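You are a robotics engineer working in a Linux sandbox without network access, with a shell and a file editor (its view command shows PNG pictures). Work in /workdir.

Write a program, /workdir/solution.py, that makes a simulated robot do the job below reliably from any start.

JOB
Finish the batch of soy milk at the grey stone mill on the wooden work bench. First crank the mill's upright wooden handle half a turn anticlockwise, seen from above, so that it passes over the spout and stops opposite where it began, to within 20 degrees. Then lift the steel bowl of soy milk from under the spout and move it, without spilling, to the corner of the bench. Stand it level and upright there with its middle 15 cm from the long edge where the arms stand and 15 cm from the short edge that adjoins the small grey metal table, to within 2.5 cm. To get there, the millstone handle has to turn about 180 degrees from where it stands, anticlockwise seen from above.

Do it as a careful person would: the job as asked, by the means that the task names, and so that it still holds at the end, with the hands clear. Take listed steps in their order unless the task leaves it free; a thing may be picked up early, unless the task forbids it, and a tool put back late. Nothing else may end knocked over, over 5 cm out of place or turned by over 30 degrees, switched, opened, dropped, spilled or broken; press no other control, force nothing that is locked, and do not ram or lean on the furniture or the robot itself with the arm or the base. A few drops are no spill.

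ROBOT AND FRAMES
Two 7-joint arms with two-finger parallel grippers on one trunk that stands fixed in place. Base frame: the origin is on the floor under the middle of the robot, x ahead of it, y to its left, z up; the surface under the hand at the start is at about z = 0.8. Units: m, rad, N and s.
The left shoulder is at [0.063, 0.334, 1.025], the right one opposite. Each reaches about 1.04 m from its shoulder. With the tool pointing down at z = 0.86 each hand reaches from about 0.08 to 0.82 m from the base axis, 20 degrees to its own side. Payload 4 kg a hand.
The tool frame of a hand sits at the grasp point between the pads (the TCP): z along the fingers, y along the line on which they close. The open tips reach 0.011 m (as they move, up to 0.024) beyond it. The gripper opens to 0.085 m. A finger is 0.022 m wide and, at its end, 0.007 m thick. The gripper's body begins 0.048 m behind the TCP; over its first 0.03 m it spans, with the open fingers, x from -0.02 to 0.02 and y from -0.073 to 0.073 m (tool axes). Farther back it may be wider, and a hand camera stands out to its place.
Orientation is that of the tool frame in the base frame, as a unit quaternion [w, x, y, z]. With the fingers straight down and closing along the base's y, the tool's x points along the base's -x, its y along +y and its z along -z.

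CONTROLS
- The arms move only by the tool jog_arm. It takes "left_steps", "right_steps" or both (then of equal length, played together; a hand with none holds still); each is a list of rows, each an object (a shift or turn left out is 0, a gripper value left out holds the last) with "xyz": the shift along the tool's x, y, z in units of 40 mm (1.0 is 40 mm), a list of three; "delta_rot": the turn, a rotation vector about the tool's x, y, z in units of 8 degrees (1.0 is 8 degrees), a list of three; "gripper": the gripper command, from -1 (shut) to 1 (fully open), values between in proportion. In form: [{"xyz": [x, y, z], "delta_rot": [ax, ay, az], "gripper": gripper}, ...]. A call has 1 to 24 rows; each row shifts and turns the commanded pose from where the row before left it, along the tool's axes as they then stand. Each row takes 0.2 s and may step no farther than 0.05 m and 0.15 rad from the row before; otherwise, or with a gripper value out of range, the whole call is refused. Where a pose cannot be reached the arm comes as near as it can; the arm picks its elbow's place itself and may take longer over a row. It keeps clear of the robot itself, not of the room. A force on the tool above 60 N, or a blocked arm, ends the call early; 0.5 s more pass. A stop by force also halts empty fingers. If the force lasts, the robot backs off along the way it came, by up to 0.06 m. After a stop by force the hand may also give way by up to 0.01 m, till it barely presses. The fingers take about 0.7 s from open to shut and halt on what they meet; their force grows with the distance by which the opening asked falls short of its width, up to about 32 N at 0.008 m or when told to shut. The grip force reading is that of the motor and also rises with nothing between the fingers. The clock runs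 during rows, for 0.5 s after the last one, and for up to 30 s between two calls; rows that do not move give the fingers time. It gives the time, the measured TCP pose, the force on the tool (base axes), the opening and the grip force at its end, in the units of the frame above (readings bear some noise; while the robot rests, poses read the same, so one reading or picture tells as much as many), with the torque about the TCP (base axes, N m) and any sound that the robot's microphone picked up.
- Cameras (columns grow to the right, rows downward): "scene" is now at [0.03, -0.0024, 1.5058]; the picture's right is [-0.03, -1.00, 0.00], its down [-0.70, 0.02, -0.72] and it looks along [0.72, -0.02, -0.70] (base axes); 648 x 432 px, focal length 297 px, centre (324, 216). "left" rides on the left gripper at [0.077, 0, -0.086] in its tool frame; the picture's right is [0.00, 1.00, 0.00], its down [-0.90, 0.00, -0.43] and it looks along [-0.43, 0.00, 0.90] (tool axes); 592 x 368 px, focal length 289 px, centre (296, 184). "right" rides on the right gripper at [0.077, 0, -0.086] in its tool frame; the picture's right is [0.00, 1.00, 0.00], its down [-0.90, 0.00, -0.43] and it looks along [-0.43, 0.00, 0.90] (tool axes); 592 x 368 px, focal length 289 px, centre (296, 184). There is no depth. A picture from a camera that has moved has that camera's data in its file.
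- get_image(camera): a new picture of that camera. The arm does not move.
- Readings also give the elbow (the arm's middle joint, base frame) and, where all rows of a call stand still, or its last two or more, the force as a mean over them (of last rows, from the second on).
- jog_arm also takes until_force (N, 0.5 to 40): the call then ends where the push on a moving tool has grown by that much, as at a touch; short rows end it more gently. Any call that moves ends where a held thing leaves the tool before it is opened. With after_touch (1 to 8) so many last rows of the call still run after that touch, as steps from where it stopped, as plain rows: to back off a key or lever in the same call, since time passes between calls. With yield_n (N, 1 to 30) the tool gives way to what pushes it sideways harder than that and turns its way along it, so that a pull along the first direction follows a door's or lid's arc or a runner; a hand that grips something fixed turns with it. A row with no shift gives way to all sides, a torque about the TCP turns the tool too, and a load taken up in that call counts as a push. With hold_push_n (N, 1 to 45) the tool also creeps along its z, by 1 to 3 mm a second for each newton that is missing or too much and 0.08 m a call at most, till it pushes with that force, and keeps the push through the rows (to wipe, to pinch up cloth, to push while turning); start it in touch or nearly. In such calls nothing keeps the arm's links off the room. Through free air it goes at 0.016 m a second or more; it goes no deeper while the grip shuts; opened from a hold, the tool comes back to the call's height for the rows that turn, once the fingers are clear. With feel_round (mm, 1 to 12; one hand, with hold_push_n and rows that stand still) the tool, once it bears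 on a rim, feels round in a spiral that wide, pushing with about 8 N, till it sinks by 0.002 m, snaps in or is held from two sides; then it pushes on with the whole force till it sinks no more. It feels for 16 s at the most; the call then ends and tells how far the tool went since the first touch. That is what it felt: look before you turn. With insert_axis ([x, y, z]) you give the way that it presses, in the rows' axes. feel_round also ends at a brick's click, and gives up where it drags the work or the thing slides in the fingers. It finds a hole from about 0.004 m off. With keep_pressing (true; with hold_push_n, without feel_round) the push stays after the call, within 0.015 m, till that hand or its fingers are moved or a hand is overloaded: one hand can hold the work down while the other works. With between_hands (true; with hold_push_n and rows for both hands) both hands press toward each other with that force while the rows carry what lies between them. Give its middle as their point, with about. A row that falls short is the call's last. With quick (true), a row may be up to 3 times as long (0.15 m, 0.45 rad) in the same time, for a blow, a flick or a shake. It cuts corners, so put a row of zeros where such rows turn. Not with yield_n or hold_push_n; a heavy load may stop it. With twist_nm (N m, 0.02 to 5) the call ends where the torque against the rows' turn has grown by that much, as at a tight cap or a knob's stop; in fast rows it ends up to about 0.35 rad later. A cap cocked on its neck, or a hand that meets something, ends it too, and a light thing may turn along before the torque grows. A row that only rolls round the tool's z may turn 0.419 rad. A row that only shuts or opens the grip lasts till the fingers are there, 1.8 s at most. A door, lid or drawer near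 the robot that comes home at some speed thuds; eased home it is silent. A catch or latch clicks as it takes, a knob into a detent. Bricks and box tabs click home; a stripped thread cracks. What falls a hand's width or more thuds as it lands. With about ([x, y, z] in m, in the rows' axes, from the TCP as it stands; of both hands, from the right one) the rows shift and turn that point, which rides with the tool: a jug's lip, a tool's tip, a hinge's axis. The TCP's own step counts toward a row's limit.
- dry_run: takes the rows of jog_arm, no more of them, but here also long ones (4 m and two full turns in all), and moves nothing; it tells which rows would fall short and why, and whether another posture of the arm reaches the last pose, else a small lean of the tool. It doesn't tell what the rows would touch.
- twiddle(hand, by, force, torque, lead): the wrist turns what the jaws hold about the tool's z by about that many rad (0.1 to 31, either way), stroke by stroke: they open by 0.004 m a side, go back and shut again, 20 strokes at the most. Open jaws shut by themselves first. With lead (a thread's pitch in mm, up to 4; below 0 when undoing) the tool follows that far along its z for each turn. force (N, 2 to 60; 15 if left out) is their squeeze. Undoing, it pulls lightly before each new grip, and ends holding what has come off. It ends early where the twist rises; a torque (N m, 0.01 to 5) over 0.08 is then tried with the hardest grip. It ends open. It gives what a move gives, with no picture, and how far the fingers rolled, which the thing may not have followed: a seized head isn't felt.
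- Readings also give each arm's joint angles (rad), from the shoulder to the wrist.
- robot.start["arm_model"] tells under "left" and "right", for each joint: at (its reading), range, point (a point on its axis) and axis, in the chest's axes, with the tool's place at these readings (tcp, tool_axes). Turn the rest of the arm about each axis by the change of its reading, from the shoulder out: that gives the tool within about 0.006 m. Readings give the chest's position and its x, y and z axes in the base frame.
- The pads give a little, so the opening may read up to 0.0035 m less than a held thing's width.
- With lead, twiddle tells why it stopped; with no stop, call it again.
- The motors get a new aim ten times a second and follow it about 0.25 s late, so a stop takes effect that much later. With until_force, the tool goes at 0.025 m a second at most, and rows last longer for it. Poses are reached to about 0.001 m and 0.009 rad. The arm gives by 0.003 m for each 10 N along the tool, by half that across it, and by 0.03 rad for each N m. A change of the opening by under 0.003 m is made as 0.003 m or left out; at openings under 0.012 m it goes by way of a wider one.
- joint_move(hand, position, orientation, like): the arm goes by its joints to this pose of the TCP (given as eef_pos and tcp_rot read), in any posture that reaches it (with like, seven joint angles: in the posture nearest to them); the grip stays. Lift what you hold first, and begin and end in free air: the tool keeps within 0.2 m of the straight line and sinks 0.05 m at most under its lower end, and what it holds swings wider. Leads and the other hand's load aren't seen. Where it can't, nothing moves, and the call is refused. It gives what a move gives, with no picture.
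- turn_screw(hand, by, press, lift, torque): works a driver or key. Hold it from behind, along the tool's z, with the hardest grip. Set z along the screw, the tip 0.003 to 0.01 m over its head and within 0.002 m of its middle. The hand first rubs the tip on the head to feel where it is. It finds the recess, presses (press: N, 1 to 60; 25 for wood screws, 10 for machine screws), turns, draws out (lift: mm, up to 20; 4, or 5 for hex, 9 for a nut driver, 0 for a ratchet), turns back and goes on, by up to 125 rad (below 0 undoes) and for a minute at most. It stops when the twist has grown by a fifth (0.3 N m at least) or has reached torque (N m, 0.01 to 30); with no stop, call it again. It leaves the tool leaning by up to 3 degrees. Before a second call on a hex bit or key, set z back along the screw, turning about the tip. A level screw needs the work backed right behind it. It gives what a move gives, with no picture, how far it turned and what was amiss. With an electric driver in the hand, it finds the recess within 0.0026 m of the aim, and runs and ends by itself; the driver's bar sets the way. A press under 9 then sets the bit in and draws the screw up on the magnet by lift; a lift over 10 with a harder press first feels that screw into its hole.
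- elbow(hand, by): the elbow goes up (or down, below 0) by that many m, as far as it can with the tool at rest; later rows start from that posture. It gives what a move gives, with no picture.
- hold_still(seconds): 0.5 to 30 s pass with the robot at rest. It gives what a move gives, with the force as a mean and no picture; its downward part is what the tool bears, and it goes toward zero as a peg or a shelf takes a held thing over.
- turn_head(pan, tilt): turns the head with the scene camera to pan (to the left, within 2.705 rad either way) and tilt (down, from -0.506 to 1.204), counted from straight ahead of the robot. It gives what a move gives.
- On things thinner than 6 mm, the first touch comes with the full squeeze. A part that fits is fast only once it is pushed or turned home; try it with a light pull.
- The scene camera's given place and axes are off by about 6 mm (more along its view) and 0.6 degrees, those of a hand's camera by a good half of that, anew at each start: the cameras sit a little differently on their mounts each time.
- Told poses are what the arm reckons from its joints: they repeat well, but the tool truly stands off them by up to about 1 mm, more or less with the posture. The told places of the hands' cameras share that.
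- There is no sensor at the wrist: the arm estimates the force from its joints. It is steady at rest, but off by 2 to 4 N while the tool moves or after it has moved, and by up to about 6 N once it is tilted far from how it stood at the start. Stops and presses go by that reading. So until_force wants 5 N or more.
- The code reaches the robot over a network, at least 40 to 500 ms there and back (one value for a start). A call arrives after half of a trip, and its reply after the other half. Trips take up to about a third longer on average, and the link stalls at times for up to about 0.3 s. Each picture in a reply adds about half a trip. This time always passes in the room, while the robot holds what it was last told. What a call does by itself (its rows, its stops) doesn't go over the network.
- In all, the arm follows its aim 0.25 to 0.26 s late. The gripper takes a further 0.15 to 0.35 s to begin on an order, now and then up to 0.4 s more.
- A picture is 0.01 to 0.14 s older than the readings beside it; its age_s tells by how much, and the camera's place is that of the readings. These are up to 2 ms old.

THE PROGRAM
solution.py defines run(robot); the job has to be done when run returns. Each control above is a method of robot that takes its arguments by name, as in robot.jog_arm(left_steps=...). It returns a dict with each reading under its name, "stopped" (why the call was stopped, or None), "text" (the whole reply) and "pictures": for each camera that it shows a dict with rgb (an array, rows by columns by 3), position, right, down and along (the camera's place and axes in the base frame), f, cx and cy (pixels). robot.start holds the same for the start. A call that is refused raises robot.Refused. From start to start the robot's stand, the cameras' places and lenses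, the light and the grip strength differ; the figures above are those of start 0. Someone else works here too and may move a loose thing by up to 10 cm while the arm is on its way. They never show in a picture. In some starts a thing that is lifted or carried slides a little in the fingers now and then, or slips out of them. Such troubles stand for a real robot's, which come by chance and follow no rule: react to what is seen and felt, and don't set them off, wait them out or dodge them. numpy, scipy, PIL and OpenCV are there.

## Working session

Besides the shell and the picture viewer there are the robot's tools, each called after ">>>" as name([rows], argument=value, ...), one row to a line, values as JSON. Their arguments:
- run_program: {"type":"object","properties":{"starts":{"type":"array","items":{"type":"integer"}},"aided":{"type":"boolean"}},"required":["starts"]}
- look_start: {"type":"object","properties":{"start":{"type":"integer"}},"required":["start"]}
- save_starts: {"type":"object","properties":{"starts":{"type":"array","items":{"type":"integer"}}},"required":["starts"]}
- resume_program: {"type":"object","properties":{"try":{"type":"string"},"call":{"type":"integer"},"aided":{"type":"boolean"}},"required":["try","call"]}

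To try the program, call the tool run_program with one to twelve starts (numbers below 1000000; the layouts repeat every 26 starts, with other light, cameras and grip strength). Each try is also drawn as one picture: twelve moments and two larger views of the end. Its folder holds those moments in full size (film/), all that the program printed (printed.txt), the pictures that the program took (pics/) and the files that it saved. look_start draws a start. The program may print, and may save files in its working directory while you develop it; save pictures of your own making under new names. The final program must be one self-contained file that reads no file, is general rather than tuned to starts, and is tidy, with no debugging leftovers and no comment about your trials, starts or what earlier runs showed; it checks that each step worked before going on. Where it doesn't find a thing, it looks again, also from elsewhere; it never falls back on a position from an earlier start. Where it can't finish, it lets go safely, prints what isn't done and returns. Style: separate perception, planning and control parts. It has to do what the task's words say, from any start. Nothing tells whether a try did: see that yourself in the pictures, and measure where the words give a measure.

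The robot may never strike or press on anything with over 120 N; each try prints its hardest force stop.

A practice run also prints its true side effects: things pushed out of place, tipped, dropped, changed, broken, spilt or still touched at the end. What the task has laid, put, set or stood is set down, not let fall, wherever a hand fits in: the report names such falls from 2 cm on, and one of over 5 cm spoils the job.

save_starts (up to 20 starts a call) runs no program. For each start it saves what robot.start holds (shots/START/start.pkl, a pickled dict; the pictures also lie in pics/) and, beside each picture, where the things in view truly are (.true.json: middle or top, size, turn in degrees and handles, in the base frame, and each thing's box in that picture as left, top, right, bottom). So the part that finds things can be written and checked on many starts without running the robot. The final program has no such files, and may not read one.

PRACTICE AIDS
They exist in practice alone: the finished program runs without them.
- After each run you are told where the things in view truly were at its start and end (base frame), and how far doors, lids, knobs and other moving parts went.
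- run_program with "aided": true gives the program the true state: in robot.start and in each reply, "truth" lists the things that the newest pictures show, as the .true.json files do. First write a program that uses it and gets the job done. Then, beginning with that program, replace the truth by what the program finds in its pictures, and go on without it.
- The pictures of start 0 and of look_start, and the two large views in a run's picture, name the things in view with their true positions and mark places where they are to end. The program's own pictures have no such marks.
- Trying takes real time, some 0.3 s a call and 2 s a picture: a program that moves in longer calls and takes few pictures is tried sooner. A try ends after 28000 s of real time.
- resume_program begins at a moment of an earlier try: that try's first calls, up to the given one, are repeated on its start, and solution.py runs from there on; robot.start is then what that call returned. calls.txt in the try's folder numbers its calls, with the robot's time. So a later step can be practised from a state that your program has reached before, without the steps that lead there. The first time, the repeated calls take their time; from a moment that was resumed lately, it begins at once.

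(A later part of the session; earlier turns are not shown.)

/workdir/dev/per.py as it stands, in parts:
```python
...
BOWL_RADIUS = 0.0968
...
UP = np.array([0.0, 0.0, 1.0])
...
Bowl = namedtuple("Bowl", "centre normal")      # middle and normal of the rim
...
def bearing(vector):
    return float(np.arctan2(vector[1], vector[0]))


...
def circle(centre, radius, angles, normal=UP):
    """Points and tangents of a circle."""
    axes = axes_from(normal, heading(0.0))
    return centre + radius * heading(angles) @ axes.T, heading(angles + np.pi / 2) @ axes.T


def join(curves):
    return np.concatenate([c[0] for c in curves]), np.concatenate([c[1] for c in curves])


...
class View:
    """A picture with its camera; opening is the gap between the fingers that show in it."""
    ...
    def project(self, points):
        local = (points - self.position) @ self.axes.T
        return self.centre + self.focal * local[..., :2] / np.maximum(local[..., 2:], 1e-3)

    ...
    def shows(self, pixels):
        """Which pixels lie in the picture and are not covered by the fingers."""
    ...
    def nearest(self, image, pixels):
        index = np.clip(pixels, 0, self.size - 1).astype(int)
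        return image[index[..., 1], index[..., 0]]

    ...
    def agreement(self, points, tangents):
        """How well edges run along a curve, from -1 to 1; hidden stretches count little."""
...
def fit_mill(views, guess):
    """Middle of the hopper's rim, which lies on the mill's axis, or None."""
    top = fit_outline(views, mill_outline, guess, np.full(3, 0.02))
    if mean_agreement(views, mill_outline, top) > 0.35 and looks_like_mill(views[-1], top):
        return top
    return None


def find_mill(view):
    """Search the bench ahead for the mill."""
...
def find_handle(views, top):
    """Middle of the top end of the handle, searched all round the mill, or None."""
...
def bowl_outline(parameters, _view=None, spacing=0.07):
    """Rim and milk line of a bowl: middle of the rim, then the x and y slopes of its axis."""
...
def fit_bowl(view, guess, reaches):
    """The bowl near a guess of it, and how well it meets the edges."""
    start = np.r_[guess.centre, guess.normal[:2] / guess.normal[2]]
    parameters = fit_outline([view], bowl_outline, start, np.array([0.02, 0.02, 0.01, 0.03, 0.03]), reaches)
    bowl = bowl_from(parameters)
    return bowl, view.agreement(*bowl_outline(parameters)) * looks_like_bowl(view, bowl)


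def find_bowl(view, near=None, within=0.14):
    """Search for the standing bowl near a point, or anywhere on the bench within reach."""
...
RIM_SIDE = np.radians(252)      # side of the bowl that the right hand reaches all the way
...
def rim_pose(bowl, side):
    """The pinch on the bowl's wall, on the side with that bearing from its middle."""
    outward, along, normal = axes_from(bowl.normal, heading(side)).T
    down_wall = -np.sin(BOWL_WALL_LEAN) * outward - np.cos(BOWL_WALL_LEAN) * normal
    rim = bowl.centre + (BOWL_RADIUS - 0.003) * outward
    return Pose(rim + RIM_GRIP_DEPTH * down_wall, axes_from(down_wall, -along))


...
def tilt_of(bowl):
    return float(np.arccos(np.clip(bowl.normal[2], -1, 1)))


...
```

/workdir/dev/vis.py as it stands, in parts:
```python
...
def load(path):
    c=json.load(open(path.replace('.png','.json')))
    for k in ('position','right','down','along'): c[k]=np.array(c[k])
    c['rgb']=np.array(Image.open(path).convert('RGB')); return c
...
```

View /workdir/runs/009_start14/film.png

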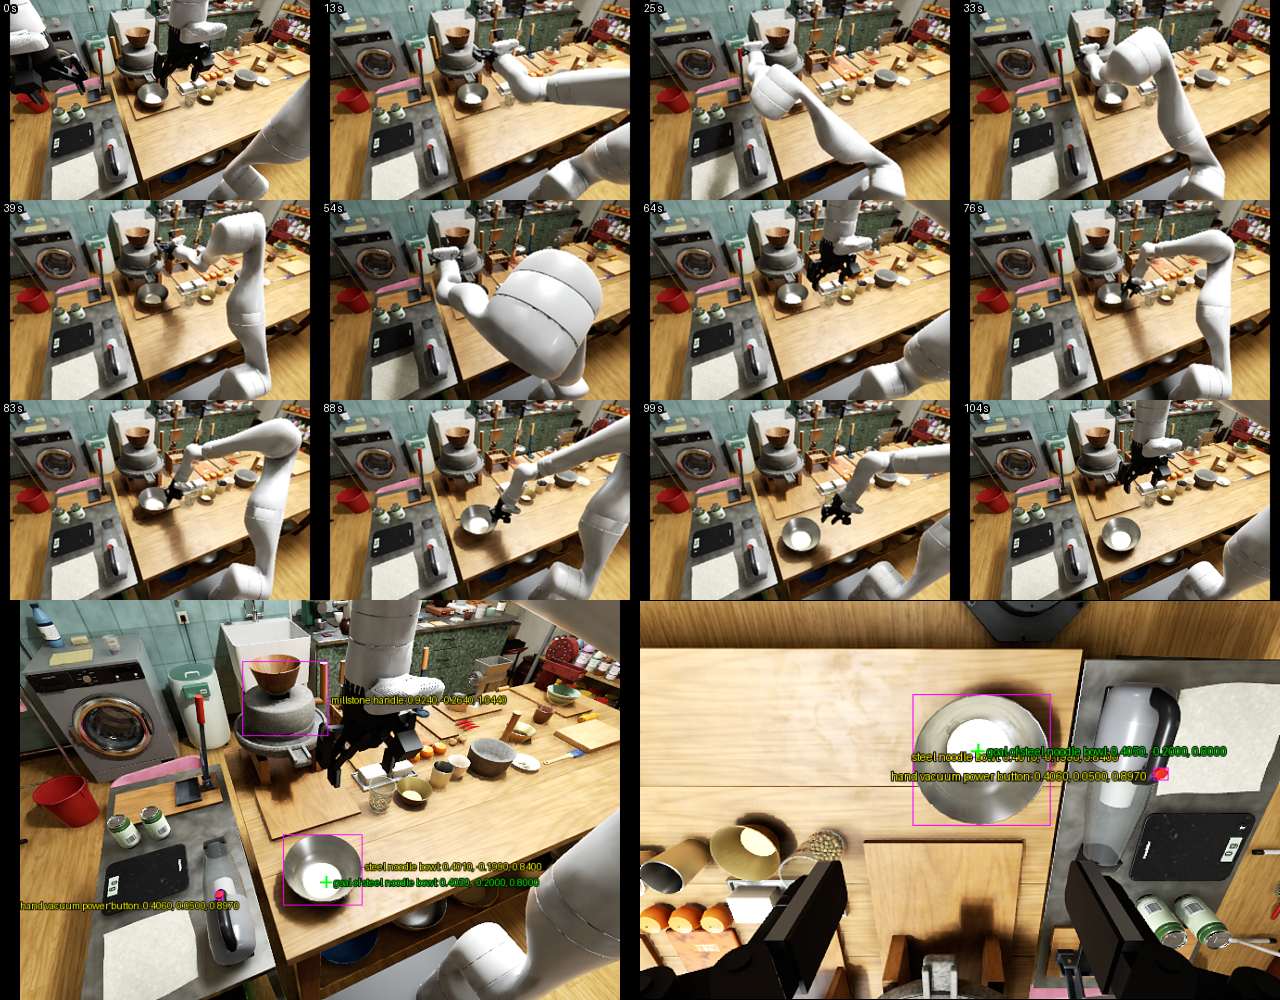

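>>> run_program(starts=[15,16,17,18,19,20,21,22,23,24,25,26], aided=true)

```text
start 15: the program ran to its end; ended at 105 s after 56 calls; force stops 0; side effects: none; picture: runs/010_start15/film.png
truly, at the start (base frame, m): millstone handle middle [0.925, -0.205, 1.044], turned to 180.0 degrees (shut 0.0, open 360.0); steel noodle bowl middle [0.68, -0.21, 0.856], turned 90.0 degrees; hand vacuum power button middle [0.406, 0.1, 0.897], slid to -0.0 (shut 0.0, open 0.002); hand vacuum middle [0.486, 0.1, 0.821], turned -180.0 degrees
truly, at the end (base frame, m): millstone handle middle [0.925, -0.215, 1.044], turned to 356.1 degrees (shut 0.0, open 360.0); steel noodle bowl middle [0.4, -0.152, 0.84], turned 90.0 degrees; hand vacuum power button middle [0.406, 0.1, 0.897], slid to -0.0 (shut 0.0, open 0.002)
truly, parts that move: millstone handle turns from 0 (shut) to 360 (open) degrees: 180 at the start, 180 to 356.1 on the way, 356.1 at the end; hand vacuum power button slides from 0 (shut) to 2 (open) mm: -0 at the start, -0 to -0 on the way, -0 at the end; can crusher lever turns from 0 (shut) to 100 (open) degrees: -0 at the start, -0 to -0 on the way, -0 at the end; juice press lever turns from 0 (shut) to 85 (open) degrees: -0 at the start, -0 to -0 on the way, -0 at the end
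handle turned by 176 degrees
bowl stands level, 1 mm from its place

start 16: the program ran to its end; ended at 102 s after 56 calls; force stops 0; side effects: none; picture: runs/010_start16/film.png
truly, at the start (base frame, m): millstone handle middle [0.925, -0.305, 1.044], turned to 180.0 degrees (shut 0.0, open 360.0); steel noodle bowl middle [0.68, -0.31, 0.856], turned 90.0 degrees; hand vacuum power button middle [0.406, 0.0, 0.897], slid to -0.0 (shut 0.0, open 0.002); hand vacuum middle [0.486, 0.0, 0.821], turned -180.0 degrees
truly, at the end (base frame, m): millstone handle middle [0.924, -0.315, 1.044], turned to 353.6 degrees (shut 0.0, open 360.0); steel noodle bowl middle [0.397, -0.244, 0.84], turned 90.0 degrees; hand vacuum power button middle [0.406, 0.0, 0.897], slid to -0.0 (shut 0.0, open 0.002)
truly, parts that move: millstone handle turns from 0 (shut) to 360 (open) degrees: 180 at the start, 180 to 353.6 on the way, 353.6 at the end; hand vacuum power button slides from 0 (shut) to 2 (open) mm: -0 at the start, -0 to -0 on the way, -0 at the end; can crusher lever turns from 0 (shut) to 100 (open) degrees: -0 at the start, -0 to -0 on the way, -0 at the end
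handle turned by 178 degrees
bowl stands level, 6 mm from its place

start 17: the program ran to its end; ended at 112 s after 56 calls; force stops 0; side effects: none; picture: runs/010_start17/film.png
truly, at the start (base frame, m): millstone handle middle [0.925, -0.255, 1.044], turned to 180.0 degrees (shut 0.0, open 360.0); steel noodle bowl middle [0.68, -0.26, 0.856], turned 90.0 degrees; hand vacuum power button middle [0.406, 0.05, 0.897], slid to -0.0 (shut 0.0, open 0.002); hand vacuum middle [0.486, 0.05, 0.821], turned -180.0 degrees
truly, at the end (base frame, m): millstone handle middle [0.925, -0.264, 1.044], turned to 356.5 degrees (shut 0.0, open 360.0); steel noodle bowl middle [0.396, -0.199, 0.84], turned 90.0 degrees; hand vacuum power button middle [0.406, 0.05, 0.897], slid to -0.0 (shut 0.0, open 0.002)
truly, parts that move: millstone handle turns from 0 (shut) to 360 (open) degrees: 180 at the start, 180 to 356.5 on the way, 356.5 at the end; hand vacuum power button slides from 0 (shut) to 2 (open) mm: -0 at the start, -0 to -0 on the way, -0 at the end; can crusher lever turns from 0 (shut) to 100 (open) degrees: -0 at the start, -0 to -0 on the way, -0 at the end; tofu press lever turns from 0 (shut) to 85 (open) degrees: -0 at the start, -0 to -0 on the way, -0 at the end; juice press lever turns from 0 (shut) to 85 (open) degrees: -0 at the start, -0 to -0 on the way, -0 at the end
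handle turned by 177 degrees
bowl stands level, 4 mm from its place

start 18: the program ran to its end; ended at 239 s after 141 calls; force stops 0; side effects: none; picture: runs/010_start18/film.png
truly, at the start (base frame, m): millstone handle middle [0.925, -0.305, 1.044], turned to 180.0 degrees (shut 0.0, open 360.0); steel noodle bowl middle [0.68, -0.31, 0.856], turned 90.0 degrees; hand vacuum power button middle [0.406, 0.0, 0.897], slid to -0.0 (shut 0.0, open 0.002); hand vacuum middle [0.486, 0.0, 0.821], turned -180.0 degrees
truly, at the end (base frame, m): millstone handle middle [0.925, -0.314, 1.044], turned to 354.5 degrees (shut 0.0, open 360.0); steel noodle bowl middle [0.682, -0.305, 0.856], turned 90.0 degrees; hand vacuum power button middle [0.406, 0.0, 0.897], slid to -0.0 (shut 0.0, open 0.002)
truly, parts that move: millstone handle turns from 0 (shut) to 360 (open) degrees: 180 at the start, 180 to 354.5 on the way, 354.5 at the end; hand vacuum power button slides from 0 (shut) to 2 (open) mm: -0 at the start, -0 to -0 on the way, -0 at the end; can crusher lever turns from 0 (shut) to 100 (open) degrees: -0 at the start, -0 to -0 on the way, -0 at the end; tofu press lever turns from 0 (shut) to 85 (open) degrees: -0 at the start, -0 to -0 on the way, -0 at the end
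handle turned by 177 degrees
stopped: the bowl did not get to its place; not done: stand the bowl on the bench corner

start 19: the program ran to its end; ended at 104 s after 56 calls; force stops 0; side effects: none; picture: runs/010_start19/film.png
truly, at the start (base frame, m): millstone handle middle [0.925, -0.255, 1.044], turned to 180.0 degrees (shut 0.0, open 360.0); steel noodle bowl middle [0.68, -0.26, 0.856], turned 90.0 degrees; hand vacuum power button middle [0.406, 0.05, 0.897], slid to -0.0 (shut 0.0, open 0.002); hand vacuum middle [0.486, 0.05, 0.821], turned -180.0 degrees
truly, at the end (base frame, m): millstone handle middle [0.925, -0.264, 1.044], turned to 353.4 degrees (shut 0.0, open 360.0); steel noodle bowl middle [0.395, -0.201, 0.84], turned 90.0 degrees; hand vacuum power button middle [0.406, 0.05, 0.897], slid to -0.0 (shut 0.0, open 0.002)
truly, parts that move: millstone handle turns from 0 (shut) to 360 (open) degrees: 180 at the start, 180 to 353.4 on the way, 353.4 at the end; hand vacuum power button slides from 0 (shut) to 2 (open) mm: -0 at the start, -0 to -0 on the way, -0 at the end; can crusher lever turns from 0 (shut) to 100 (open) degrees: -0 at the start, -0 to -0 on the way, -0 at the end; tofu press lever turns from 0 (shut) to 85 (open) degrees: -0 at the start, -0 to -0 on the way, -0 at the end
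handle turned by 176 degrees
bowl stands level, 4 mm from its place

start 20: the program ran to its end; ended at 102 s after 56 calls; force stops 0; side effects: none; picture: runs/010_start20/film.png
truly, at the start (base frame, m): millstone handle middle [0.925, -0.255, 1.044], turned to 180.0 degrees (shut 0.0, open 360.0); steel noodle bowl middle [0.68, -0.26, 0.856], turned 90.0 degrees; hand vacuum power button middle [0.406, 0.05, 0.897], slid to -0.0 (shut 0.0, open 0.002); hand vacuum middle [0.486, 0.05, 0.821], turned -180.0 degrees
truly, at the end (base frame, m): millstone handle middle [0.924, -0.265, 1.044], turned to 353.2 degrees (shut 0.0, open 360.0); steel noodle bowl middle [0.399, -0.206, 0.84], turned 90.0 degrees; hand vacuum power button middle [0.406, 0.05, 0.897], slid to -0.0 (shut 0.0, open 0.002)
truly, parts that move: millstone handle turns from 0 (shut) to 360 (open) degrees: 180 at the start, 180 to 353.2 on the way, 353.2 at the end; hand vacuum power button slides from 0 (shut) to 2 (open) mm: -0 at the start, -0 to -0 on the way, -0 at the end; can crusher lever turns from 0 (shut) to 100 (open) degrees: -0 at the start, -0 to -0 on the way, -0 at the end
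handle turned by 178 degrees
bowl stands level, 5 mm from its place

start 21: the program ran to its end; ended at 99 s after 56 calls; force stops 0; side effects: none; picture: runs/010_start21/film.png
truly, at the start (base frame, m): millstone handle middle [0.925, -0.255, 1.044], turned to 180.0 degrees (shut 0.0, open 360.0); steel noodle bowl middle [0.68, -0.26, 0.856], turned 90.0 degrees; hand vacuum power button middle [0.406, 0.05, 0.897], slid to -0.0 (shut 0.0, open 0.002); hand vacuum middle [0.486, 0.05, 0.821], turned -180.0 degrees
truly, at the end (base frame, m): millstone handle middle [0.925, -0.264, 1.044], turned to 353.3 degrees (shut 0.0, open 360.0); steel noodle bowl middle [0.399, -0.199, 0.84], turned 90.0 degrees; hand vacuum power button middle [0.406, 0.05, 0.897], slid to -0.0 (shut 0.0, open 0.002)
truly, parts that move: millstone handle turns from 0 (shut) to 360 (open) degrees: 180 at the start, 180 to 353.3 on the way, 353.3 at the end; hand vacuum power button slides from 0 (shut) to 2 (open) mm: -0 at the start, -0 to -0 on the way, -0 at the end; can crusher lever turns from 0 (shut) to 100 (open) degrees: -0 at the start, -0 to -0 on the way, -0 at the end; juice press lever turns from 0 (shut) to 85 (open) degrees: -0 at the start, -0 to -0 on the way, -0 at the end
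handle turned by 178 degrees
bowl stands level, 3 mm from its place

start 22: the program ran to its end; ended at 111 s after 56 calls; force stops 0; side effects: none; picture: runs/010_start22/film.png
truly, at the start (base frame, m): millstone handle middle [0.925, -0.255, 1.044], turned to 180.0 degrees (shut 0.0, open 360.0); steel noodle bowl middle [0.68, -0.26, 0.856], turned 90.0 degrees; hand vacuum power button middle [0.406, 0.05, 0.897], slid to -0.0 (shut 0.0, open 0.002); hand vacuum middle [0.486, 0.05, 0.821], turned -180.0 degrees
truly, at the end (base frame, m): millstone handle middle [0.925, -0.264, 1.044], turned to 352.8 degrees (shut 0.0, open 360.0); steel noodle bowl middle [0.401, -0.201, 0.84], turned 90.0 degrees; hand vacuum power button middle [0.406, 0.05, 0.897], slid to -0.0 (shut 0.0, open 0.002)
truly, parts that move: millstone handle turns from 0 (shut) to 360 (open) degrees: 180 at the start, 180 to 352.8 on the way, 352.8 at the end; hand vacuum power button slides from 0 (shut) to 2 (open) mm: -0 at the start, -0 to -0 on the way, -0 at the end; can crusher lever turns from 0 (shut) to 100 (open) degrees: -0 at the start, -0 to -0 on the way, -0 at the end; juice press lever turns from 0 (shut) to 85 (open) degrees: -0 at the start, -0 to -0 on the way, -0 at the end
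handle turned by 178 degrees
bowl stands level, 2 mm from its place

start 23: the program ran to its end; ended at 114 s after 56 calls; force stops 0; side effects: none; picture: runs/010_start23/film.png
truly, at the start (base frame, m): millstone handle middle [0.925, -0.255, 1.044], turned to 180.0 degrees (shut 0.0, open 360.0); steel noodle bowl middle [0.68, -0.26, 0.856], turned 90.0 degrees; hand vacuum power button middle [0.406, 0.05, 0.897], slid to -0.0 (shut 0.0, open 0.002); hand vacuum middle [0.486, 0.05, 0.821], turned -180.0 degrees
truly, at the end (base frame, m): millstone handle middle [0.925, -0.264, 1.044], turned to 353.2 degrees (shut 0.0, open 360.0); steel noodle bowl middle [0.403, -0.194, 0.84], turned 90.0 degrees; hand vacuum power button middle [0.406, 0.05, 0.897], slid to -0.0 (shut 0.0, open 0.002)
truly, parts that move: millstone handle turns from 0 (shut) to 360 (open) degrees: 180 at the start, 180 to 353.2 on the way, 353.2 at the end; hand vacuum power button slides from 0 (shut) to 2 (open) mm: -0 at the start, -0 to -0 on the way, -0 at the end; can crusher lever turns from 0 (shut) to 100 (open) degrees: -0 at the start, -0 to -0 on the way, -0 at the end; juice press lever turns from 0 (shut) to 85 (open) degrees: -0 at the start, -0 to -0 on the way, -0 at the end
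handle turned by 176 degrees
bowl stands level, 7 mm from its place

start 24: the program ran to its end; ended at 128 s after 56 calls; force stops 0; side effects: none; picture: runs/010_start24/film.png
truly, at the start (base frame, m): millstone handle middle [0.925, -0.255, 1.044], turned to 180.0 degrees (shut 0.0, open 360.0); steel noodle bowl middle [0.68, -0.26, 0.856], turned 90.0 degrees; hand vacuum power button middle [0.406, 0.05, 0.897], slid to -0.0 (shut 0.0, open 0.002); hand vacuum middle [0.486, 0.05, 0.821], turned -180.0 degrees
truly, at the end (base frame, m): millstone handle middle [0.925, -0.264, 1.044], turned to 357.4 degrees (shut 0.0, open 360.0); steel noodle bowl middle [0.4, -0.206, 0.84], turned 90.0 degrees; hand vacuum power button middle [0.406, 0.05, 0.897], slid to -0.0 (shut 0.0, open 0.002)
truly, parts that move: millstone handle turns from 0 (shut) to 360 (open) degrees: 180 at the start, 180 to 357.4 on the way, 357.4 at the end; hand vacuum power button slides from 0 (shut) to 2 (open) mm: -0 at the start, -0 to -0 on the way, -0 at the end; can crusher lever turns from 0 (shut) to 100 (open) degrees: -0 at the start, -0 to -0 on the way, -0 at the end; tofu press lever turns from 0 (shut) to 85 (open) degrees: -0 at the start, -0 to -0 on the way, -0 at the end
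handle turned by 176 degrees
bowl stands level, 5 mm from its place

start 25: the program ran to its end; ended at 112 s after 56 calls; force stops 0; side effects: none; picture: runs/010_start25/film.png
truly, at the start (base frame, m): millstone handle middle [0.925, -0.255, 1.044], turned to 180.0 degrees (shut 0.0, open 360.0); steel noodle bowl middle [0.68, -0.26, 0.856], turned 90.0 degrees; hand vacuum power button middle [0.406, 0.05, 0.897], slid to -0.0 (shut 0.0, open 0.002)
truly, at the end (base frame, m): millstone handle middle [0.924, -0.265, 1.044], turned to 351.4 degrees (shut 0.0, open 360.0); steel noodle bowl middle [0.402, -0.208, 0.84], turned 90.0 degrees; hand vacuum power button middle [0.406, 0.05, 0.897], slid to -0.0 (shut 0.0, open 0.002)
truly, parts that move: millstone handle turns from 0 (shut) to 360 (open) degrees: 180 at the start, 180 to 351.4 on the way, 351.4 at the end; hand vacuum power button slides from 0 (shut) to 2 (open) mm: -0 at the start, -0 to -0 on the way, -0 at the end; can crusher lever turns from 0 (shut) to 100 (open) degrees: -0 at the start, -0 to -0 on the way, -0 at the end; tofu press lever turns from 0 (shut) to 85 (open) degrees: -0 at the start, -0 to -0 on the way, -0 at the end
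handle turned by 172 degrees
bowl stands level, 4 mm from its place

start 26: the program ran to its end; ended at 98 s after 56 calls; force stops 0; side effects: none; picture: runs/010_start26/film.png
truly, at the start (base frame, m): millstone handle middle [0.925, -0.205, 1.044], turned to 180.0 degrees (shut 0.0, open 360.0); steel noodle bowl middle [0.68, -0.21, 0.856], turned 90.0 degrees; hand vacuum power button middle [0.406, 0.1, 0.897], slid to -0.0 (shut 0.0, open 0.002); hand vacuum middle [0.486, 0.1, 0.821], turned -180.0 degrees
truly, at the end (base frame, m): millstone handle middle [0.924, -0.215, 1.044], turned to 351.7 degrees (shut 0.0, open 360.0); steel noodle bowl middle [0.4, -0.145, 0.84], turned 90.0 degrees; hand vacuum power button middle [0.406, 0.1, 0.897], slid to -0.0 (shut 0.0, open 0.002)
truly, parts that move: millstone handle turns from 0 (shut) to 360 (open) degrees: 180 at the start, 180 to 351.7 on the way, 351.7 at the end; hand vacuum power button slides from 0 (shut) to 2 (open) mm: -0 at the start, -0 to -0 on the way, -0 at the end; can crusher lever turns from 0 (shut) to 100 (open) degrees: -0 at the start, -0 to -0 on the way, -0 at the end; tofu press lever turns from 0 (shut) to 85 (open) degrees: -0 at the start, -0 to -0 on the way, -0 at the end
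handle turned by 178 degrees
bowl stands level, 5 mm from its place
```

```bash
cd /workdir && cut -c1-260 runs/010_start18/log.txt | sed 's/q=\[[^]]*\]//' | sed -n '28,62p'
```

```text
28 joint ['survey_bench'] t=64.6 p=[0.3302, -0.3137, 1.2205] F=[-1.8, 0.5, -0.6] w=0.0851  bowl=([0.68, -0.31, 0.856], 0, 90.0) h=354.5  
29 get_i ['survey_bench'] t=64.6 p=[0.3302, -0.3137, 1.2205] F=[-1.8, 0.5, -0.6] w=0.0851  bowl=([0.68, -0.31, 0.856], 0, 90.0) h=354.5  
30 jog_a ['pinch_bowl'] t=67.1 p=[0.3302, -0.3137, 1.2204] F=[-1.5, -0.1, -1.0] w=0.0459  bowl=([0.68, -0.31, 0.856], 0, 90.0) h=354.5  
31 jog_a ['pinch_bowl'] t=71.4 p=[0.6317, -0.4291, 1.0003] F=[-0.9, -1.2, -2.6] w=0.0459  bowl=([0.68, -0.31, 0.856], 0, 90.0) h=354.5  
32 get_i ['pinch_bowl'] t=71.4 p=[0.6317, -0.4291, 1.0003] F=[-0.9, -1.2, -2.6] w=0.0459  bowl=([0.68, -0.31, 0.856], 0, 90.0) h=354.5  
33 jog_a ['pinch_bowl'] t=73.3 p=[0.641, -0.4063, 0.9332] F=[-0.6, 0.9, -1.4] w=0.0459  bowl=([0.68, -0.31, 0.856], 0, 90.0) h=354.5  
34 get_i ['pinch_bowl'] t=73.3 p=[0.641, -0.4063, 0.9332] F=[-0.6, 0.9, -1.4] w=0.0459  bowl=([0.68, -0.31, 0.856], 0, 90.0) h=354.5  
35 jog_a ['pinch_bowl'] t=76.6 p=[0.6484, -0.3898, 0.8801] F=[-1.3, 1.3, -2.4] w=0.0459  bowl=([0.68, -0.31, 0.856], 0, 90.0) h=354.5  
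36 get_i ['pinch_bowl'] t=76.6 p=[0.6484, -0.3898, 0.8801] F=[-1.3, 1.3, -2.4] w=0.0459  bowl=([0.68, -0.31, 0.856], 0, 90.0) h=354.5  
37 jog_a ['pinch_bowl'] t=78.7 p=[0.6352, -0.4313, 0.9938] F=[-1.6, 0.4, -1.4] w=0.0459  bowl=([0.68, -0.31, 0.856], 0, 90.0) h=354.5  
38 jog_a ['move_bowl'] t=80.0 p=[0.6353, -0.431, 1.0995] F=[-0.3, 0.2, -3.0] w=0.0459  bowl=([0.68, -0.31, 0.856], 0, 90.0) h=354.5  
39 jog_a ['survey_bench'] t=81.4 p=[0.6352, -0.4309, 1.0993] F=[-0.8, -0.4, -2.2] w=0.0851  bowl=([0.68, -0.31, 0.856], 0, 90.0) h=354.5  
40 jog_a ['survey_bench'] t=84.2 p=[0.3245, -0.2674, 1.2193] F=[-0.5, 0.3, -1.7] w=0.0848  bowl=([0.68, -0.31, 0.856], 0, 90.0) h=354.5  
41 get_i ['survey_bench'] t=84.2 p=[0.3245, -0.2674, 1.2193] F=[-0.5, 0.3, -1.7] w=0.0848  bowl=([0.68, -0.31, 0.856], 0, 90.0) h=354.5  
42 jog_a ['pinch_bowl'] t=87.0 p=[0.3251, -0.2674, 1.2202] F=[-0.2, 0.8, -1.4] w=0.0459  bowl=([0.68, -0.31, 0.856], 0, 90.0) h=354.5  
43 jog_a ['pinch_bowl'] t=90.5 p=[0.6319, -0.4256, 1.0024] F=[-1.9, -1.1, -1.9] w=0.0459  bowl=([0.68, -0.31, 0.856], 0, 90.0) h=354.5  
44 get_i ['pinch_bowl'] t=90.5 p=[0.6319, -0.4256, 1.0024] F=[-1.9, -1.1, -1.9] w=0.0459  bowl=([0.68, -0.31, 0.856], 0, 90.0) h=354.5  
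45 jog_a ['pinch_bowl'] t=92.2 p=[0.641, -0.4062, 0.9335] F=[-1.6, -0.8, -2.2] w=0.0459  bowl=([0.68, -0.31, 0.856], 0, 90.0) h=354.5  
46 get_i ['pinch_bowl'] t=92.2 p=[0.641, -0.4062, 0.9335] F=[-1.6, -0.8, -2.2] w=0.0459  bowl=([0.68, -0.31, 0.856], 0, 90.0) h=354.5  
47 jog_a ['pinch_bowl'] t=95.6 p=[0.6491, -0.3902, 0.8801] F=[-0.6, -1.8, -1.1] w=0.0459  bowl=([0.68, -0.31, 0.856], 0, 90.0) h=354.5  
48 get_i ['pinch_bowl'] t=95.6 p=[0.6491, -0.3902, 0.8801] F=[-0.6, -1.8, -1.1] w=0.0459  bowl=([0.68, -0.31, 0.856], 0, 90.0) h=354.5  
49 jog_a ['pinch_bowl'] t=97.7 p=[0.6355, -0.4306, 0.9927] F=[-1.9, -1.6, -0.9] w=0.0459  bowl=([0.68, -0.31, 0.856], 0, 90.0) h=354.5  
50 jog_a ['move_bowl'] t=99.0 p=[0.636, -0.4299, 1.1001] F=[-0.7, 0.0, -2.3] w=0.0459  bowl=([0.68, -0.31, 0.856], 0, 90.0) h=354.5  
51 jog_a ['survey_bench'] t=100.4 p=[0.6361, -0.4298, 1.0998] F=[-0.9, 0.0, -1.7] w=0.0851  bowl=([0.68, -0.31, 0.856], 0, 90.0) h=354.5  
52 jog_a ['survey_bench'] t=103.3 p=[0.3236, -0.2735, 1.2188] F=[-1.3, -0.4, -1.2] w=0.0851  bowl=([0.68, -0.31, 0.856], 0, 90.0) h=354.5  
53 get_i ['survey_bench'] t=103.3 p=[0.3236, -0.2735, 1.2188] F=[-1.3, -0.4, -1.2] w=0.0851  bowl=([0.68, -0.31, 0.856], 0, 90.0) h=354.5  
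54 jog_a ['pinch_bowl'] t=106.2 p=[0.3238, -0.2735, 1.2191] F=[-1.5, -0.1, -1.1] w=0.0459  bowl=([0.68, -0.31, 0.856], 0, 90.0) h=354.5  
55 jog_a ['pinch_bowl'] t=109.5 p=[0.6326, -0.426, 1.0038] F=[0.2, -0.7, -0.2] w=0.0459  bowl=([0.68, -0.31, 0.856], 0, 90.0) h=354.5  
56 get_i ['pinch_bowl'] t=109.5 p=[0.6326, -0.426, 1.0038] F=[0.2, -0.7, -0.2] w=0.0459  bowl=([0.68, -0.31, 0.856], 0, 90.0) h=354.5  
57 jog_a ['pinch_bowl'] t=111.5 p=[0.6422, -0.4074, 0.9323] F=[-0.7, -0.6, -1.2] w=0.0459  bowl=([0.68, -0.31, 0.856], 0, 90.0) h=354.5  
58 get_i ['pinch_bowl'] t=111.5 p=[0.6422, -0.4074, 0.9323] F=[-0.7, -0.6, -1.2] w=0.0459  bowl=([0.68, -0.31, 0.856], 0, 90.0) h=354.5  
59 jog_a ['pinch_bowl'] t=114.8 p=[0.6481, -0.3898, 0.8806] F=[-1.4, -1.4, -2.0] w=0.0459  bowl=([0.68, -0.31, 0.856], 0, 90.0) h=354.5  
60 get_i ['pinch_bowl'] t=114.8 p=[0.6481, -0.3898, 0.8806] F=[-1.4, -1.4, -2.0] w=0.0459  bowl=([0.68, -0.31, 0.856], 0, 90.0) h=354.5  
61 jog_a ['pinch_bowl'] t=116.9 p=[0.635, -0.43, 0.9935] F=[-0.9, -1.0, -1.3] w=0.0459  bowl=([0.68, -0.31, 0.856], 0, 90.0) h=354.5  
62 jog_a ['move_bowl'] t=118.2 p=[0.635, -0.429, 1.1003] F=[0.4, -0.1, -1.7] w=0.0459  bowl=([0.68, -0.31, 0.856], 0, 90.0) h=354.5  
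```

```bash
cd /workdir && cat dev/test0.py | head -40; cat > dev/test4.py <<'E'
import sys,pickle,glob,re
sys.path.insert(0,'/workdir/dev')
import numpy as np, cv2
from per import *
def tb(e):
    b=[t for t in e['truth'] if t['name']=='steel noodle bowl']
    return b[0] if b else None
def draw(view,pts,img,col):
    for p in view.project(pts):
        if np.all(np.isfinite(p)) and abs(p).max()<5000: cv2.circle(img,(int(p[0]),int(p[1])),1,col,-1)
ims=[]
for d in sorted(glob.glob(sys.argv[1])):
    L=pickle.load(open(d+'/log.pkl','rb'))
    idx=[i for i,e in enumerate(L) if e['name']=='get_image' and e['who']==['pinch_bowl']][:3]
    out=[]
    bowl=Bowl(np.array(tb(L[idx[0]])['centre'])+[0,0,0.039],UP); true=bowl.centre.copy()
    for k,i in enumerate(idx):
        e=L[i]; v=View(e['pic'],e['read']['right_width'])
        if k<2:
            b=find_bowl(v,near=bowl.centre); sc=v.agreement(*bowl_outline(np.r_[b.centre,b.normal[:2]/b.normal[2]]))
            prev=bowl; bowl=Bowl(b.centre,UP)
        else:
            prev=bowl
            fits=[fit_bowl(v,Bowl(bowl.centre+s*rim_pose(bowl,RIM_SIDE).axes[:,2],UP),(16,10,6,4,3)) for s in (0,.01,.02)]
            b,sc=max(fits,key=lambda f:f[1])
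        out.append(f"{np.round(1000*(b.centre-true),1)} t{np.degrees(tilt_of(b)):.1f} s{sc:.2f}")
        if len(sys.argv)>2 and d.endswith(sys.argv[2]):
            img=np.array(e['pic']['rgb']).copy()
            draw(v,bowl_outline(np.r_[prev.centre,0,0])[0],img,(255,0,0)); draw(v,bowl_outline(np.r_[b.centre,b.normal[:2]/b.normal[2]])[0],img,(0,255,0)); ims.append(img)
    print(d[-8:],' | '.join(out))
if ims: cv2.imwrite('/workdir/tmp.png',np.vstack([np.hstack(ims[:2]),np.hstack([ims[2],np.array(L0['pic']['rgb']) if 0 else ims[2]*0])])[...,::-1])
E
python3 dev/test4.py 'runs/010_*' 18
```

```text
from per import *; from data import *; from PIL import Image
def draw(pic,view,curves,s=2):
    im=cv2.resize(pic['rgb'],None,fx=s,fy=s,interpolation=cv2.INTER_CUBIC)
    for P in curves:
        u=view.project(P)
        for a,ok in zip(u,view.shows(u)): cv2.circle(im,(int(a[0]*s),int(a[1]*s)),1,(255,0,255) if ok else (0,255,255),-1)
    return im
if __name__=='__main__':
  name,L=next(logs('/workdir/runs/008*'))
  E={}
  for e in L: E.setdefault(e['tag'],e)
  V=[View(E[k]['pic'],0.085) for k in ('survey','millA','millB')]
  top=find_mill(V[0]); print(top)
  t2=fit_outline(V,mill_outline,top,np.full(3,0.02)); print(t2,[v.agreement(*mill_outline(t2,v)) for v in V],[looks_like_mill(v,t2) for v in V])
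  Image.fromarray(np.hstack([draw(E[k]['pic'],v,[mill_outline(t2,v)[0]],3)[250:,500:1400] for k,v in zip(('survey','millB'),V[::2])])).save('/tmp/o.png')
_start15 [-0.2  1.  -3.8] t1.0 s0.86 | [-0.3  0.3 -3.8] t0.7 s0.83 | [ 0.   1.1 -4.5] t0.9 s0.50
_start16 [-2.6  2.5  5.9] t0.8 s0.86 | [-2.9  2.2  5.8] t0.7 s0.83 | [-2.4  2.5  4.7] t0.9 s0.44
_start17 [0.  5.3 0.8] t1.0 s0.87 | [-0.1  4.2  1. ] t0.7 s0.82 | [1.2 4.5 1.3] t0.0 s0.43
_start18 [-5.8  3.2  6.6] t0.9 s0.86 | [-5.2  1.8  6.3] t0.8 s0.80 | [-4.   2.2  6.9] t0.1 s0.00
_start19 [ 1.   1.6 -3.9] t0.8 s0.85 | [ 1.5  0.8 -3.8] t0.5 s0.82 | [ 2.7  1.4 -4.7] t0.8 s0.46
_start20 [-2.5 -1.5 -3.1] t0.6 s0.87 | [-2.5 -1.  -2.7] t0.6 s0.82 | [-1.8 -0.5 -4.1] t0.5 s0.43
_start21 [-3.4  2.1 -0.2] t1.1 s0.85 | [-3.3  4.   1. ] t1.4 s0.80 | [-1.8  2.7  0.9] t0.6 s0.48
_start22 [-1.9 -0.2  3.6] t1.0 s0.85 | [-1.7 -0.8  3.5] t0.7 s0.80 | [-0.6 -0.2  4.5] t0.6 s0.40
_start23 [-2.5  2.2 -2. ] t1.1 s0.87 | [-3.   1.4 -2.2] t0.8 s0.82 | [-1.8  1.5 -1.5] t0.2 s0.49
_start24 [-2.5  3.2  0.5] t0.8 s0.85 | [-2.8  3.   0.8] t0.8 s0.81 | [-2.2  2.8  0.2] t0.5 s0.49
_start25 [-0.3  0.7 -9.9] t1.0 s0.83 | [ -0.5   0.5 -10.1] t0.6 s0.79 | [ 0.7  0.6 -8.9] t0.4 s0.42
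_start26 [-2.3  0.7  3. ] t1.1 s0.87 | [-2.6  0.8  3.3] t0.9 s0.81 | [-2.   1.   2.4] t0.9 s0.47
```

View /workdir/tmp.png

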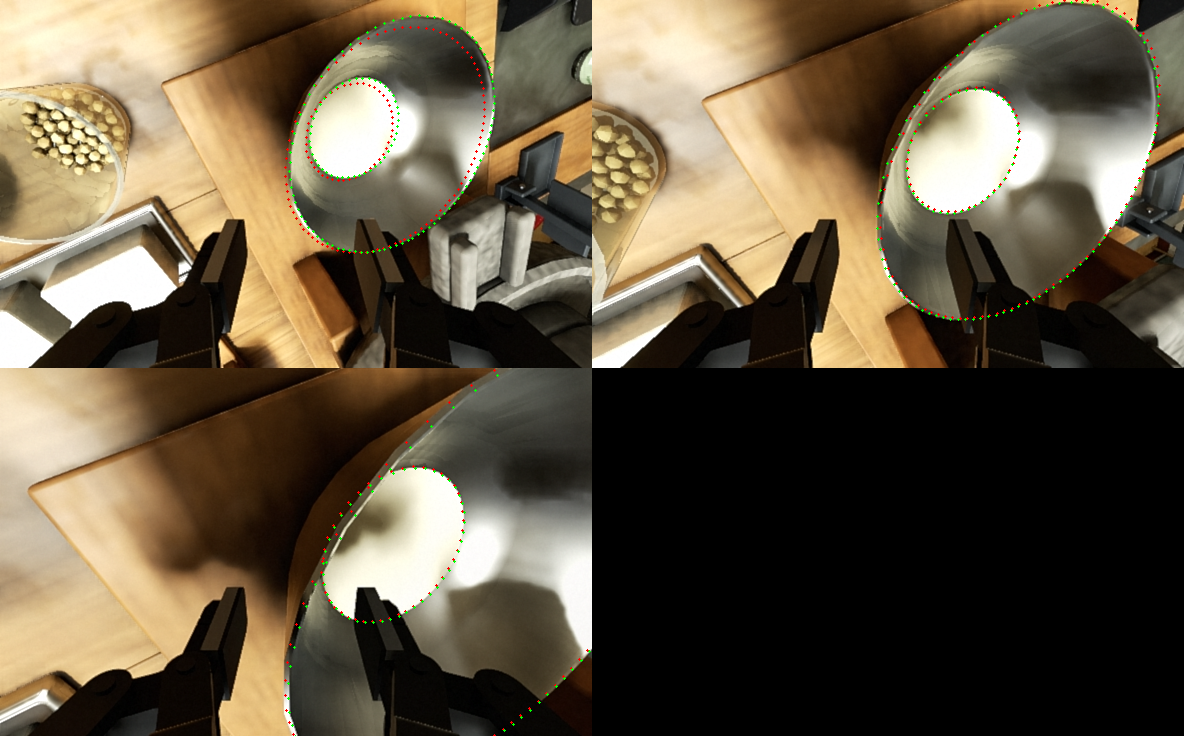

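```bash
cd /workdir && cat > dev/test5.py <<'E'
import sys,pickle,glob,re
sys.path.insert(0,'/workdir/dev')
import numpy as np, cv2
from per import *
def tb(e):
    b=[t for t in e['truth'] if t['name']=='steel noodle bowl']
    return b[0] if b else None
def stats(view,bowl):
    rings = [circle(bowl.centre, share * BOWL_RADIUS, np.arange(0, 2 * np.pi, 0.15), bowl.normal)[0] for share in np.arange(0.1, 0.95, 0.1)]
    pixels = view.project(np.concatenate(rings)); pixels = pixels[view.shows(pixels)]
    w=view.nearest(view.warmth,pixels)
    return len(pixels),np.mean(np.abs(w)<0.2),np.percentile(view.nearest(view.rgb, pixels).min(-1), 92),np.median(w)
for d in sorted(sum([glob.glob(a) for a in sys.argv[1:]],[])):
    L=pickle.load(open(d+'/log.pkl','rb'))
    out=[]
    for e in L[:56]:
        if e['name']=='get_image' and e['who'][0] in('pinch_bowl','carry_bowl','survey_bench') and tb(e):
            v=View(e['pic'],e['read']['right_width'])
            b,sc=fit_bowl(v,Bowl(np.array(tb(e)['centre'])+[0,0,0.039],UP),(16,10,6,4,3))
            n,c,p,m=stats(v,b); a=v.agreement(*bowl_outline(np.r_[b.centre,b.normal[:2]/b.normal[2]]))
            out.append(f"{c:.2f}/{p:.0f}/{a:.2f}")
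    print(d[-7:],' '.join(out))
E
python3 dev/test5.py 'runs/010_*' 'runs/009_*'
```

```text
start12 1.00/208/0.74 1.00/217/0.85 1.00/212/0.81 1.00/208/0.40 1.00/198/0.30 1.00/214/0.35 1.00/226/0.32 1.00/219/0.35 1.00/214/0.38 1.00/222/0.34 1.00/218/0.87
start14 1.00/245/0.80 1.00/239/0.86 1.00/228/0.81 1.00/230/0.43 1.00/234/0.37 1.00/231/0.34 1.00/223/0.37 1.00/227/0.37 1.00/235/0.37 1.00/230/0.36 1.00/237/0.86
start15 1.00/244/0.78 1.00/253/0.86 1.00/239/0.83 1.00/244/0.48 1.00/221/0.38 1.00/230/0.37 1.00/215/0.40 1.00/220/0.39 1.00/254/0.39 1.00/232/0.40 1.00/240/0.90
start16 1.00/255/0.77 1.00/255/0.86 1.00/254/0.83 1.00/250/0.44 0.97/254/0.38 0.98/255/0.35 1.00/255/0.39 1.00/255/0.35 1.00/255/0.33 1.00/255/0.32 1.00/255/0.83
start17 1.00/229/0.77 1.00/233/0.87 0.99/228/0.80 0.99/213/0.42 0.98/219/0.32 0.97/238/0.35 1.00/231/0.26 1.00/243/0.32 1.00/233/0.34 1.00/243/0.35 1.00/234/0.88
start18 1.00/255/0.78 1.00/254/0.86 0.97/254/0.79 0.77/243/0.46 1.00/254/0.77 1.00/251/0.87 0.98/254/0.83 0.77/254/0.47 1.00/254/0.77 1.00/244/0.87
start19 1.00/252/0.77 1.00/254/0.85 1.00/253/0.80 1.00/253/0.45 1.00/249/0.39 1.00/247/0.38 1.00/254/0.31 1.00/254/0.30 1.00/254/0.32 1.00/254/0.31 1.00/254/0.80
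start20 1.00/254/0.78 1.00/247/0.87 1.00/254/0.80 1.00/254/0.38 1.00/251/0.37 1.00/254/0.34 1.00/255/0.37 1.00/255/0.32 1.00/247/0.35 1.00/237/0.32 1.00/255/0.84
start21 1.00/218/0.76 1.00/210/0.85 1.00/227/0.78 0.99/212/0.47 0.95/221/0.35 0.97/254/0.33 1.00/227/0.32 1.00/215/0.38 1.00/219/0.38 1.00/235/0.38 1.00/217/0.89
start22 1.00/254/0.78 1.00/254/0.86 1.00/254/0.80 1.00/254/0.40 1.00/254/0.38 1.00/254/0.31 1.00/255/0.37 1.00/254/0.36 1.00/255/0.36 1.00/255/0.32 1.00/255/0.84
start23 1.00/255/0.74 1.00/248/0.87 1.00/254/0.80 1.00/249/0.49 1.00/251/0.42 1.00/254/0.40 1.00/255/0.38 1.00/255/0.37 1.00/248/0.38 1.00/255/0.37 1.00/255/0.84
start24 1.00/253/0.78 1.00/254/0.85 1.00/254/0.81 1.00/254/0.47 1.00/254/0.39 1.00/254/0.40 1.00/255/0.38 1.00/255/0.38 1.00/254/0.36 1.00/254/0.39 1.00/255/0.86
start25 1.00/234/0.76 1.00/217/0.84 1.00/212/0.79 0.99/210/0.41 0.97/223/0.39 0.99/215/0.38 1.00/219/0.29 1.00/229/0.37 1.00/224/0.44 1.00/232/0.42 1.00/230/0.85
start26 1.00/240/0.78 1.00/242/0.87 1.00/236/0.80 1.00/250/0.46 1.00/254/0.40 1.00/253/0.39 1.00/248/0.38 1.00/255/0.36 1.00/254/0.37 1.00/251/0.40 1.00/237/0.83
```

```bash
cd /workdir && cat > dev/test6.py <<'E'
import sys,pickle,glob,re
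sys.path.insert(0,'/workdir/dev')
import numpy as np, cv2
from per import *
def th(e,n):
    b=[t for t in e['truth'] if t['name']==n]
    return b[0] if b else None
A=[]
for d in sorted(sum([glob.glob(a) for a in sys.argv[1:]],[])):
    L=pickle.load(open(d+'/log.pkl','rb'))
    E=[e for e in L if e['name']=='get_image' and e['who'][0] in('locate_mill','locate_handle','turn_handle')]
    V=[View(e['pic'],e['read']['right_width']) for e in E]
    py=th(E[0],'steel noodle bowl')['centre'][1]
    T=np.array([0.925,py,1.182]); H=T+[0,0.152,-0.012]
    top=fit_mill(V[1:3],find_mill(V[0])); tip=find_handle(V[1:3],top); tip2=find_handle(V[2:4],top); tip3=find_handle(V[1:4],top)
    top2=fit_mill(V[4:6],top); tipe=find_handle(V[4:6],top2); now=th(E[4],'millstone handle')['now']
    ang=lambda t,c:np.degrees(bearing(t-c))%360
    row=np.r_[1000*(top-T),1000*(tip-H),1000*(tip2-H),1000*(tip3-H),ang(tip,top)-90,ang(tip3,top)-90,ang(tipe,top2)-(now-90)]
    A.append(row); print(d[-7:],' '.join(f"{x:5.1f}"+(' |' if i%3==2 else '') for i,x in enumerate(row)))
    # slides: bowl z minus tcp z during the carry
    print('    held dz',[round(1000*(th(e,'steel noodle bowl')['centre'][2]-e['read']['right_eef_pos'][2])) for e in L if e['name']=='get_image' and e['who'][0]=='carry_bowl'])
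print(np.round(np.mean(A,0),1)); print(np.round(np.std(A,0),1))
E
python3 dev/test6.py 'runs/010_*' 'runs/009_*'
```

```text
start12   5.5   1.5  -6.1 |  12.3   0.9  -6.2 |   9.7   0.9  -6.0 |  11.7   0.8  -6.5 |  -2.6  -2.4  -1.1 |
    held dz [-11, -11, -11, -10, -11]
start14  -3.1   1.2  -4.3 |   7.8   2.6  -5.3 |   2.3   1.8  -3.1 |   5.7   1.6  -4.1 |  -4.1  -3.3   0.4 |
    held dz [-19, -20, -19, -19, -19]
start15   1.9   0.3  -2.7 |   2.5   0.3  -0.9 |   4.6   0.2  -1.4 |   2.6   0.3  -0.8 |  -0.2  -0.3  -0.3 |
    held dz [-14, -15, -15, -18, -18]
start16  -5.7  -4.0   1.1 |   2.7  -2.2   1.3 |  -6.8  -3.4   3.8 |   0.1  -4.1   1.9 |  -3.1  -2.2   0.9 |
    held dz [-24, -24, -25, -24, -24]
start17  -0.8  -3.1  -1.4 |   0.4  -2.5  -0.3 |   1.5  -2.5  -0.9 |   8.1  -2.6  -2.8 |  -0.5  -3.4  -0.3 |
    held dz [-18, -19, -18, -19, -18]
start18  -5.9  -3.8   4.2 |  -0.7  -2.3   4.6 |  -1.5  -1.9   4.7 |  -0.5  -2.0   4.5 |  -2.0  -2.0   0.4 |
    held dz [-25]
start19   3.1  -1.9  -2.6 |  11.3  -1.5  -4.1 |   7.0  -1.4  -3.5 |   4.0  -1.2  -2.6 |  -3.1  -0.4  -0.5 |
    held dz [-16, -17, -18, -19, -18]
start20  -0.0   3.0  -1.0 |   8.4   3.8  -1.5 |   2.9   2.9  -0.6 |   6.4   2.6  -1.5 |  -3.2  -2.4   1.3 |
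    held dz [-17, -18, -18, -17, -18]
start21  -2.3  -1.4   0.9 |   6.2  -0.4  -0.0 |   1.8  -1.0   2.2 |   4.4  -1.2   1.3 |  -3.2  -2.5   1.3 |
    held dz [-18, -18, -19, -19, -19]
start22  -5.3   1.5   1.8 |   4.8   3.5   0.7 |  -7.8   2.4   3.6 |  -4.5   2.3   2.5 |  -3.7  -0.3   1.3 |
    held dz [-22, -22, -22, -22, -22]
start23   1.4  -1.5  -0.0 |  10.8  -1.0  -1.2 |   7.2  -0.9   0.1 |  10.0  -1.2  -0.6 |  -3.6  -3.2  -0.5 |
    held dz [-16, -16, -16, -16, -17]
start24  -0.1   2.6   3.3 |  -1.7   1.6   5.5 |   0.4   1.3   3.7 |  -1.9   1.4   4.5 |   0.6   0.7  -0.4 |
    held dz [-20, -20, -19, -19, -19]
start25   6.7   4.5  -3.1 |  10.5   4.0  -3.2 |  11.6   3.7  -4.0 |  10.6   3.8  -3.7 |  -1.4  -1.5  -0.5 |
    held dz [-10, -9, -9, -10, -11]
start26  -4.8  -2.1  -0.8 |   7.8   0.0  -2.2 |  -0.2  -0.8   0.5 |  -0.6  -0.7   0.6 |  -4.7  -1.6   1.8 |
    held dz [-23, -23, -23, -22, -23]
[-0.7 -0.2 -0.8  6.   0.5 -0.9  2.3  0.1 -0.1  4.  -0.  -0.5 -2.5 -1.8
  0.3]
[3.9 2.6 2.8 4.5 2.2 3.2 5.4 2.1 3.2 4.9 2.1 3.2 1.5 1.2 0.9]
```

```bash
cd /workdir && ls runs | tail -14 && cat dev/kin.py | head -70 && python3 - <<'E'
import json
for t in json.load(open('/workdir/shots/0/pics/000_scene.true.json')) if False else []: print(t)
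import glob; print(glob.glob('/workdir/shots/0/**',recursive=True))
E
```

```text
009_start12
009_start14
010_start15
010_start16
010_start17
010_start18
010_start19
010_start20
010_start21
010_start22
010_start23
010_start24
010_start25
010_start26
from common import *
from scipy.optimize import least_squares
S=pickle.load(open('/workdir/shots/0/start.pkl','rb'))
def fk(side,q):
    m=S['arm_model'][side]; R=np.eye(3); t=np.zeros(3); pts=[]
    for a,p,q0,qi in zip(m['axis'],m['point'],m['at'],q):
        p=np.array(p); pts.append(R@p+t)
        Ri=Rot.from_rotvec(unit(a)*(qi-q0)).as_matrix()
        t=R@(p-Ri@p)+t; R=R@Ri
    c=np.array(S['chest position'])
    return R@np.array(m['tcp'])+t+c, R@np.array(m['tool_axes']).T, np.array(pts)+c
def ik(side,p,R,q0):
    rg=np.array(S['arm_model'][side]['range'])
    def f(q):
        a,b,_=fk(side,q); return np.r_[a-p,0.3*Rot.from_matrix(b.T@R).as_rotvec(),0.002*(q-q0)]
    r=least_squares(f,np.clip(q0,rg[:,0]+.01,rg[:,1]-.01),bounds=(rg[:,0],rg[:,1]))
    return r.x,np.linalg.norm(r.fun[:6])
['/workdir/shots/0/', '/workdir/shots/0/start.pkl', '/workdir/shots/0/pics', '/workdir/shots/0/pics/000_scene.png', '/workdir/shots/0/pics/000_left.json', '/workdir/shots/0/pics/000_left.png', '/workdir/shots/0/pics/000_scene.json', '/workdir/shots/0/pics/000_scene.true.json', '/workdir/shots/0/pics/000_right.true.json', '/workdir/shots/0/pics/000_right.png', '/workdir/shots/0/pics/000_left.true.json', '/workdir/shots/0/pics/000_right.json']
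```

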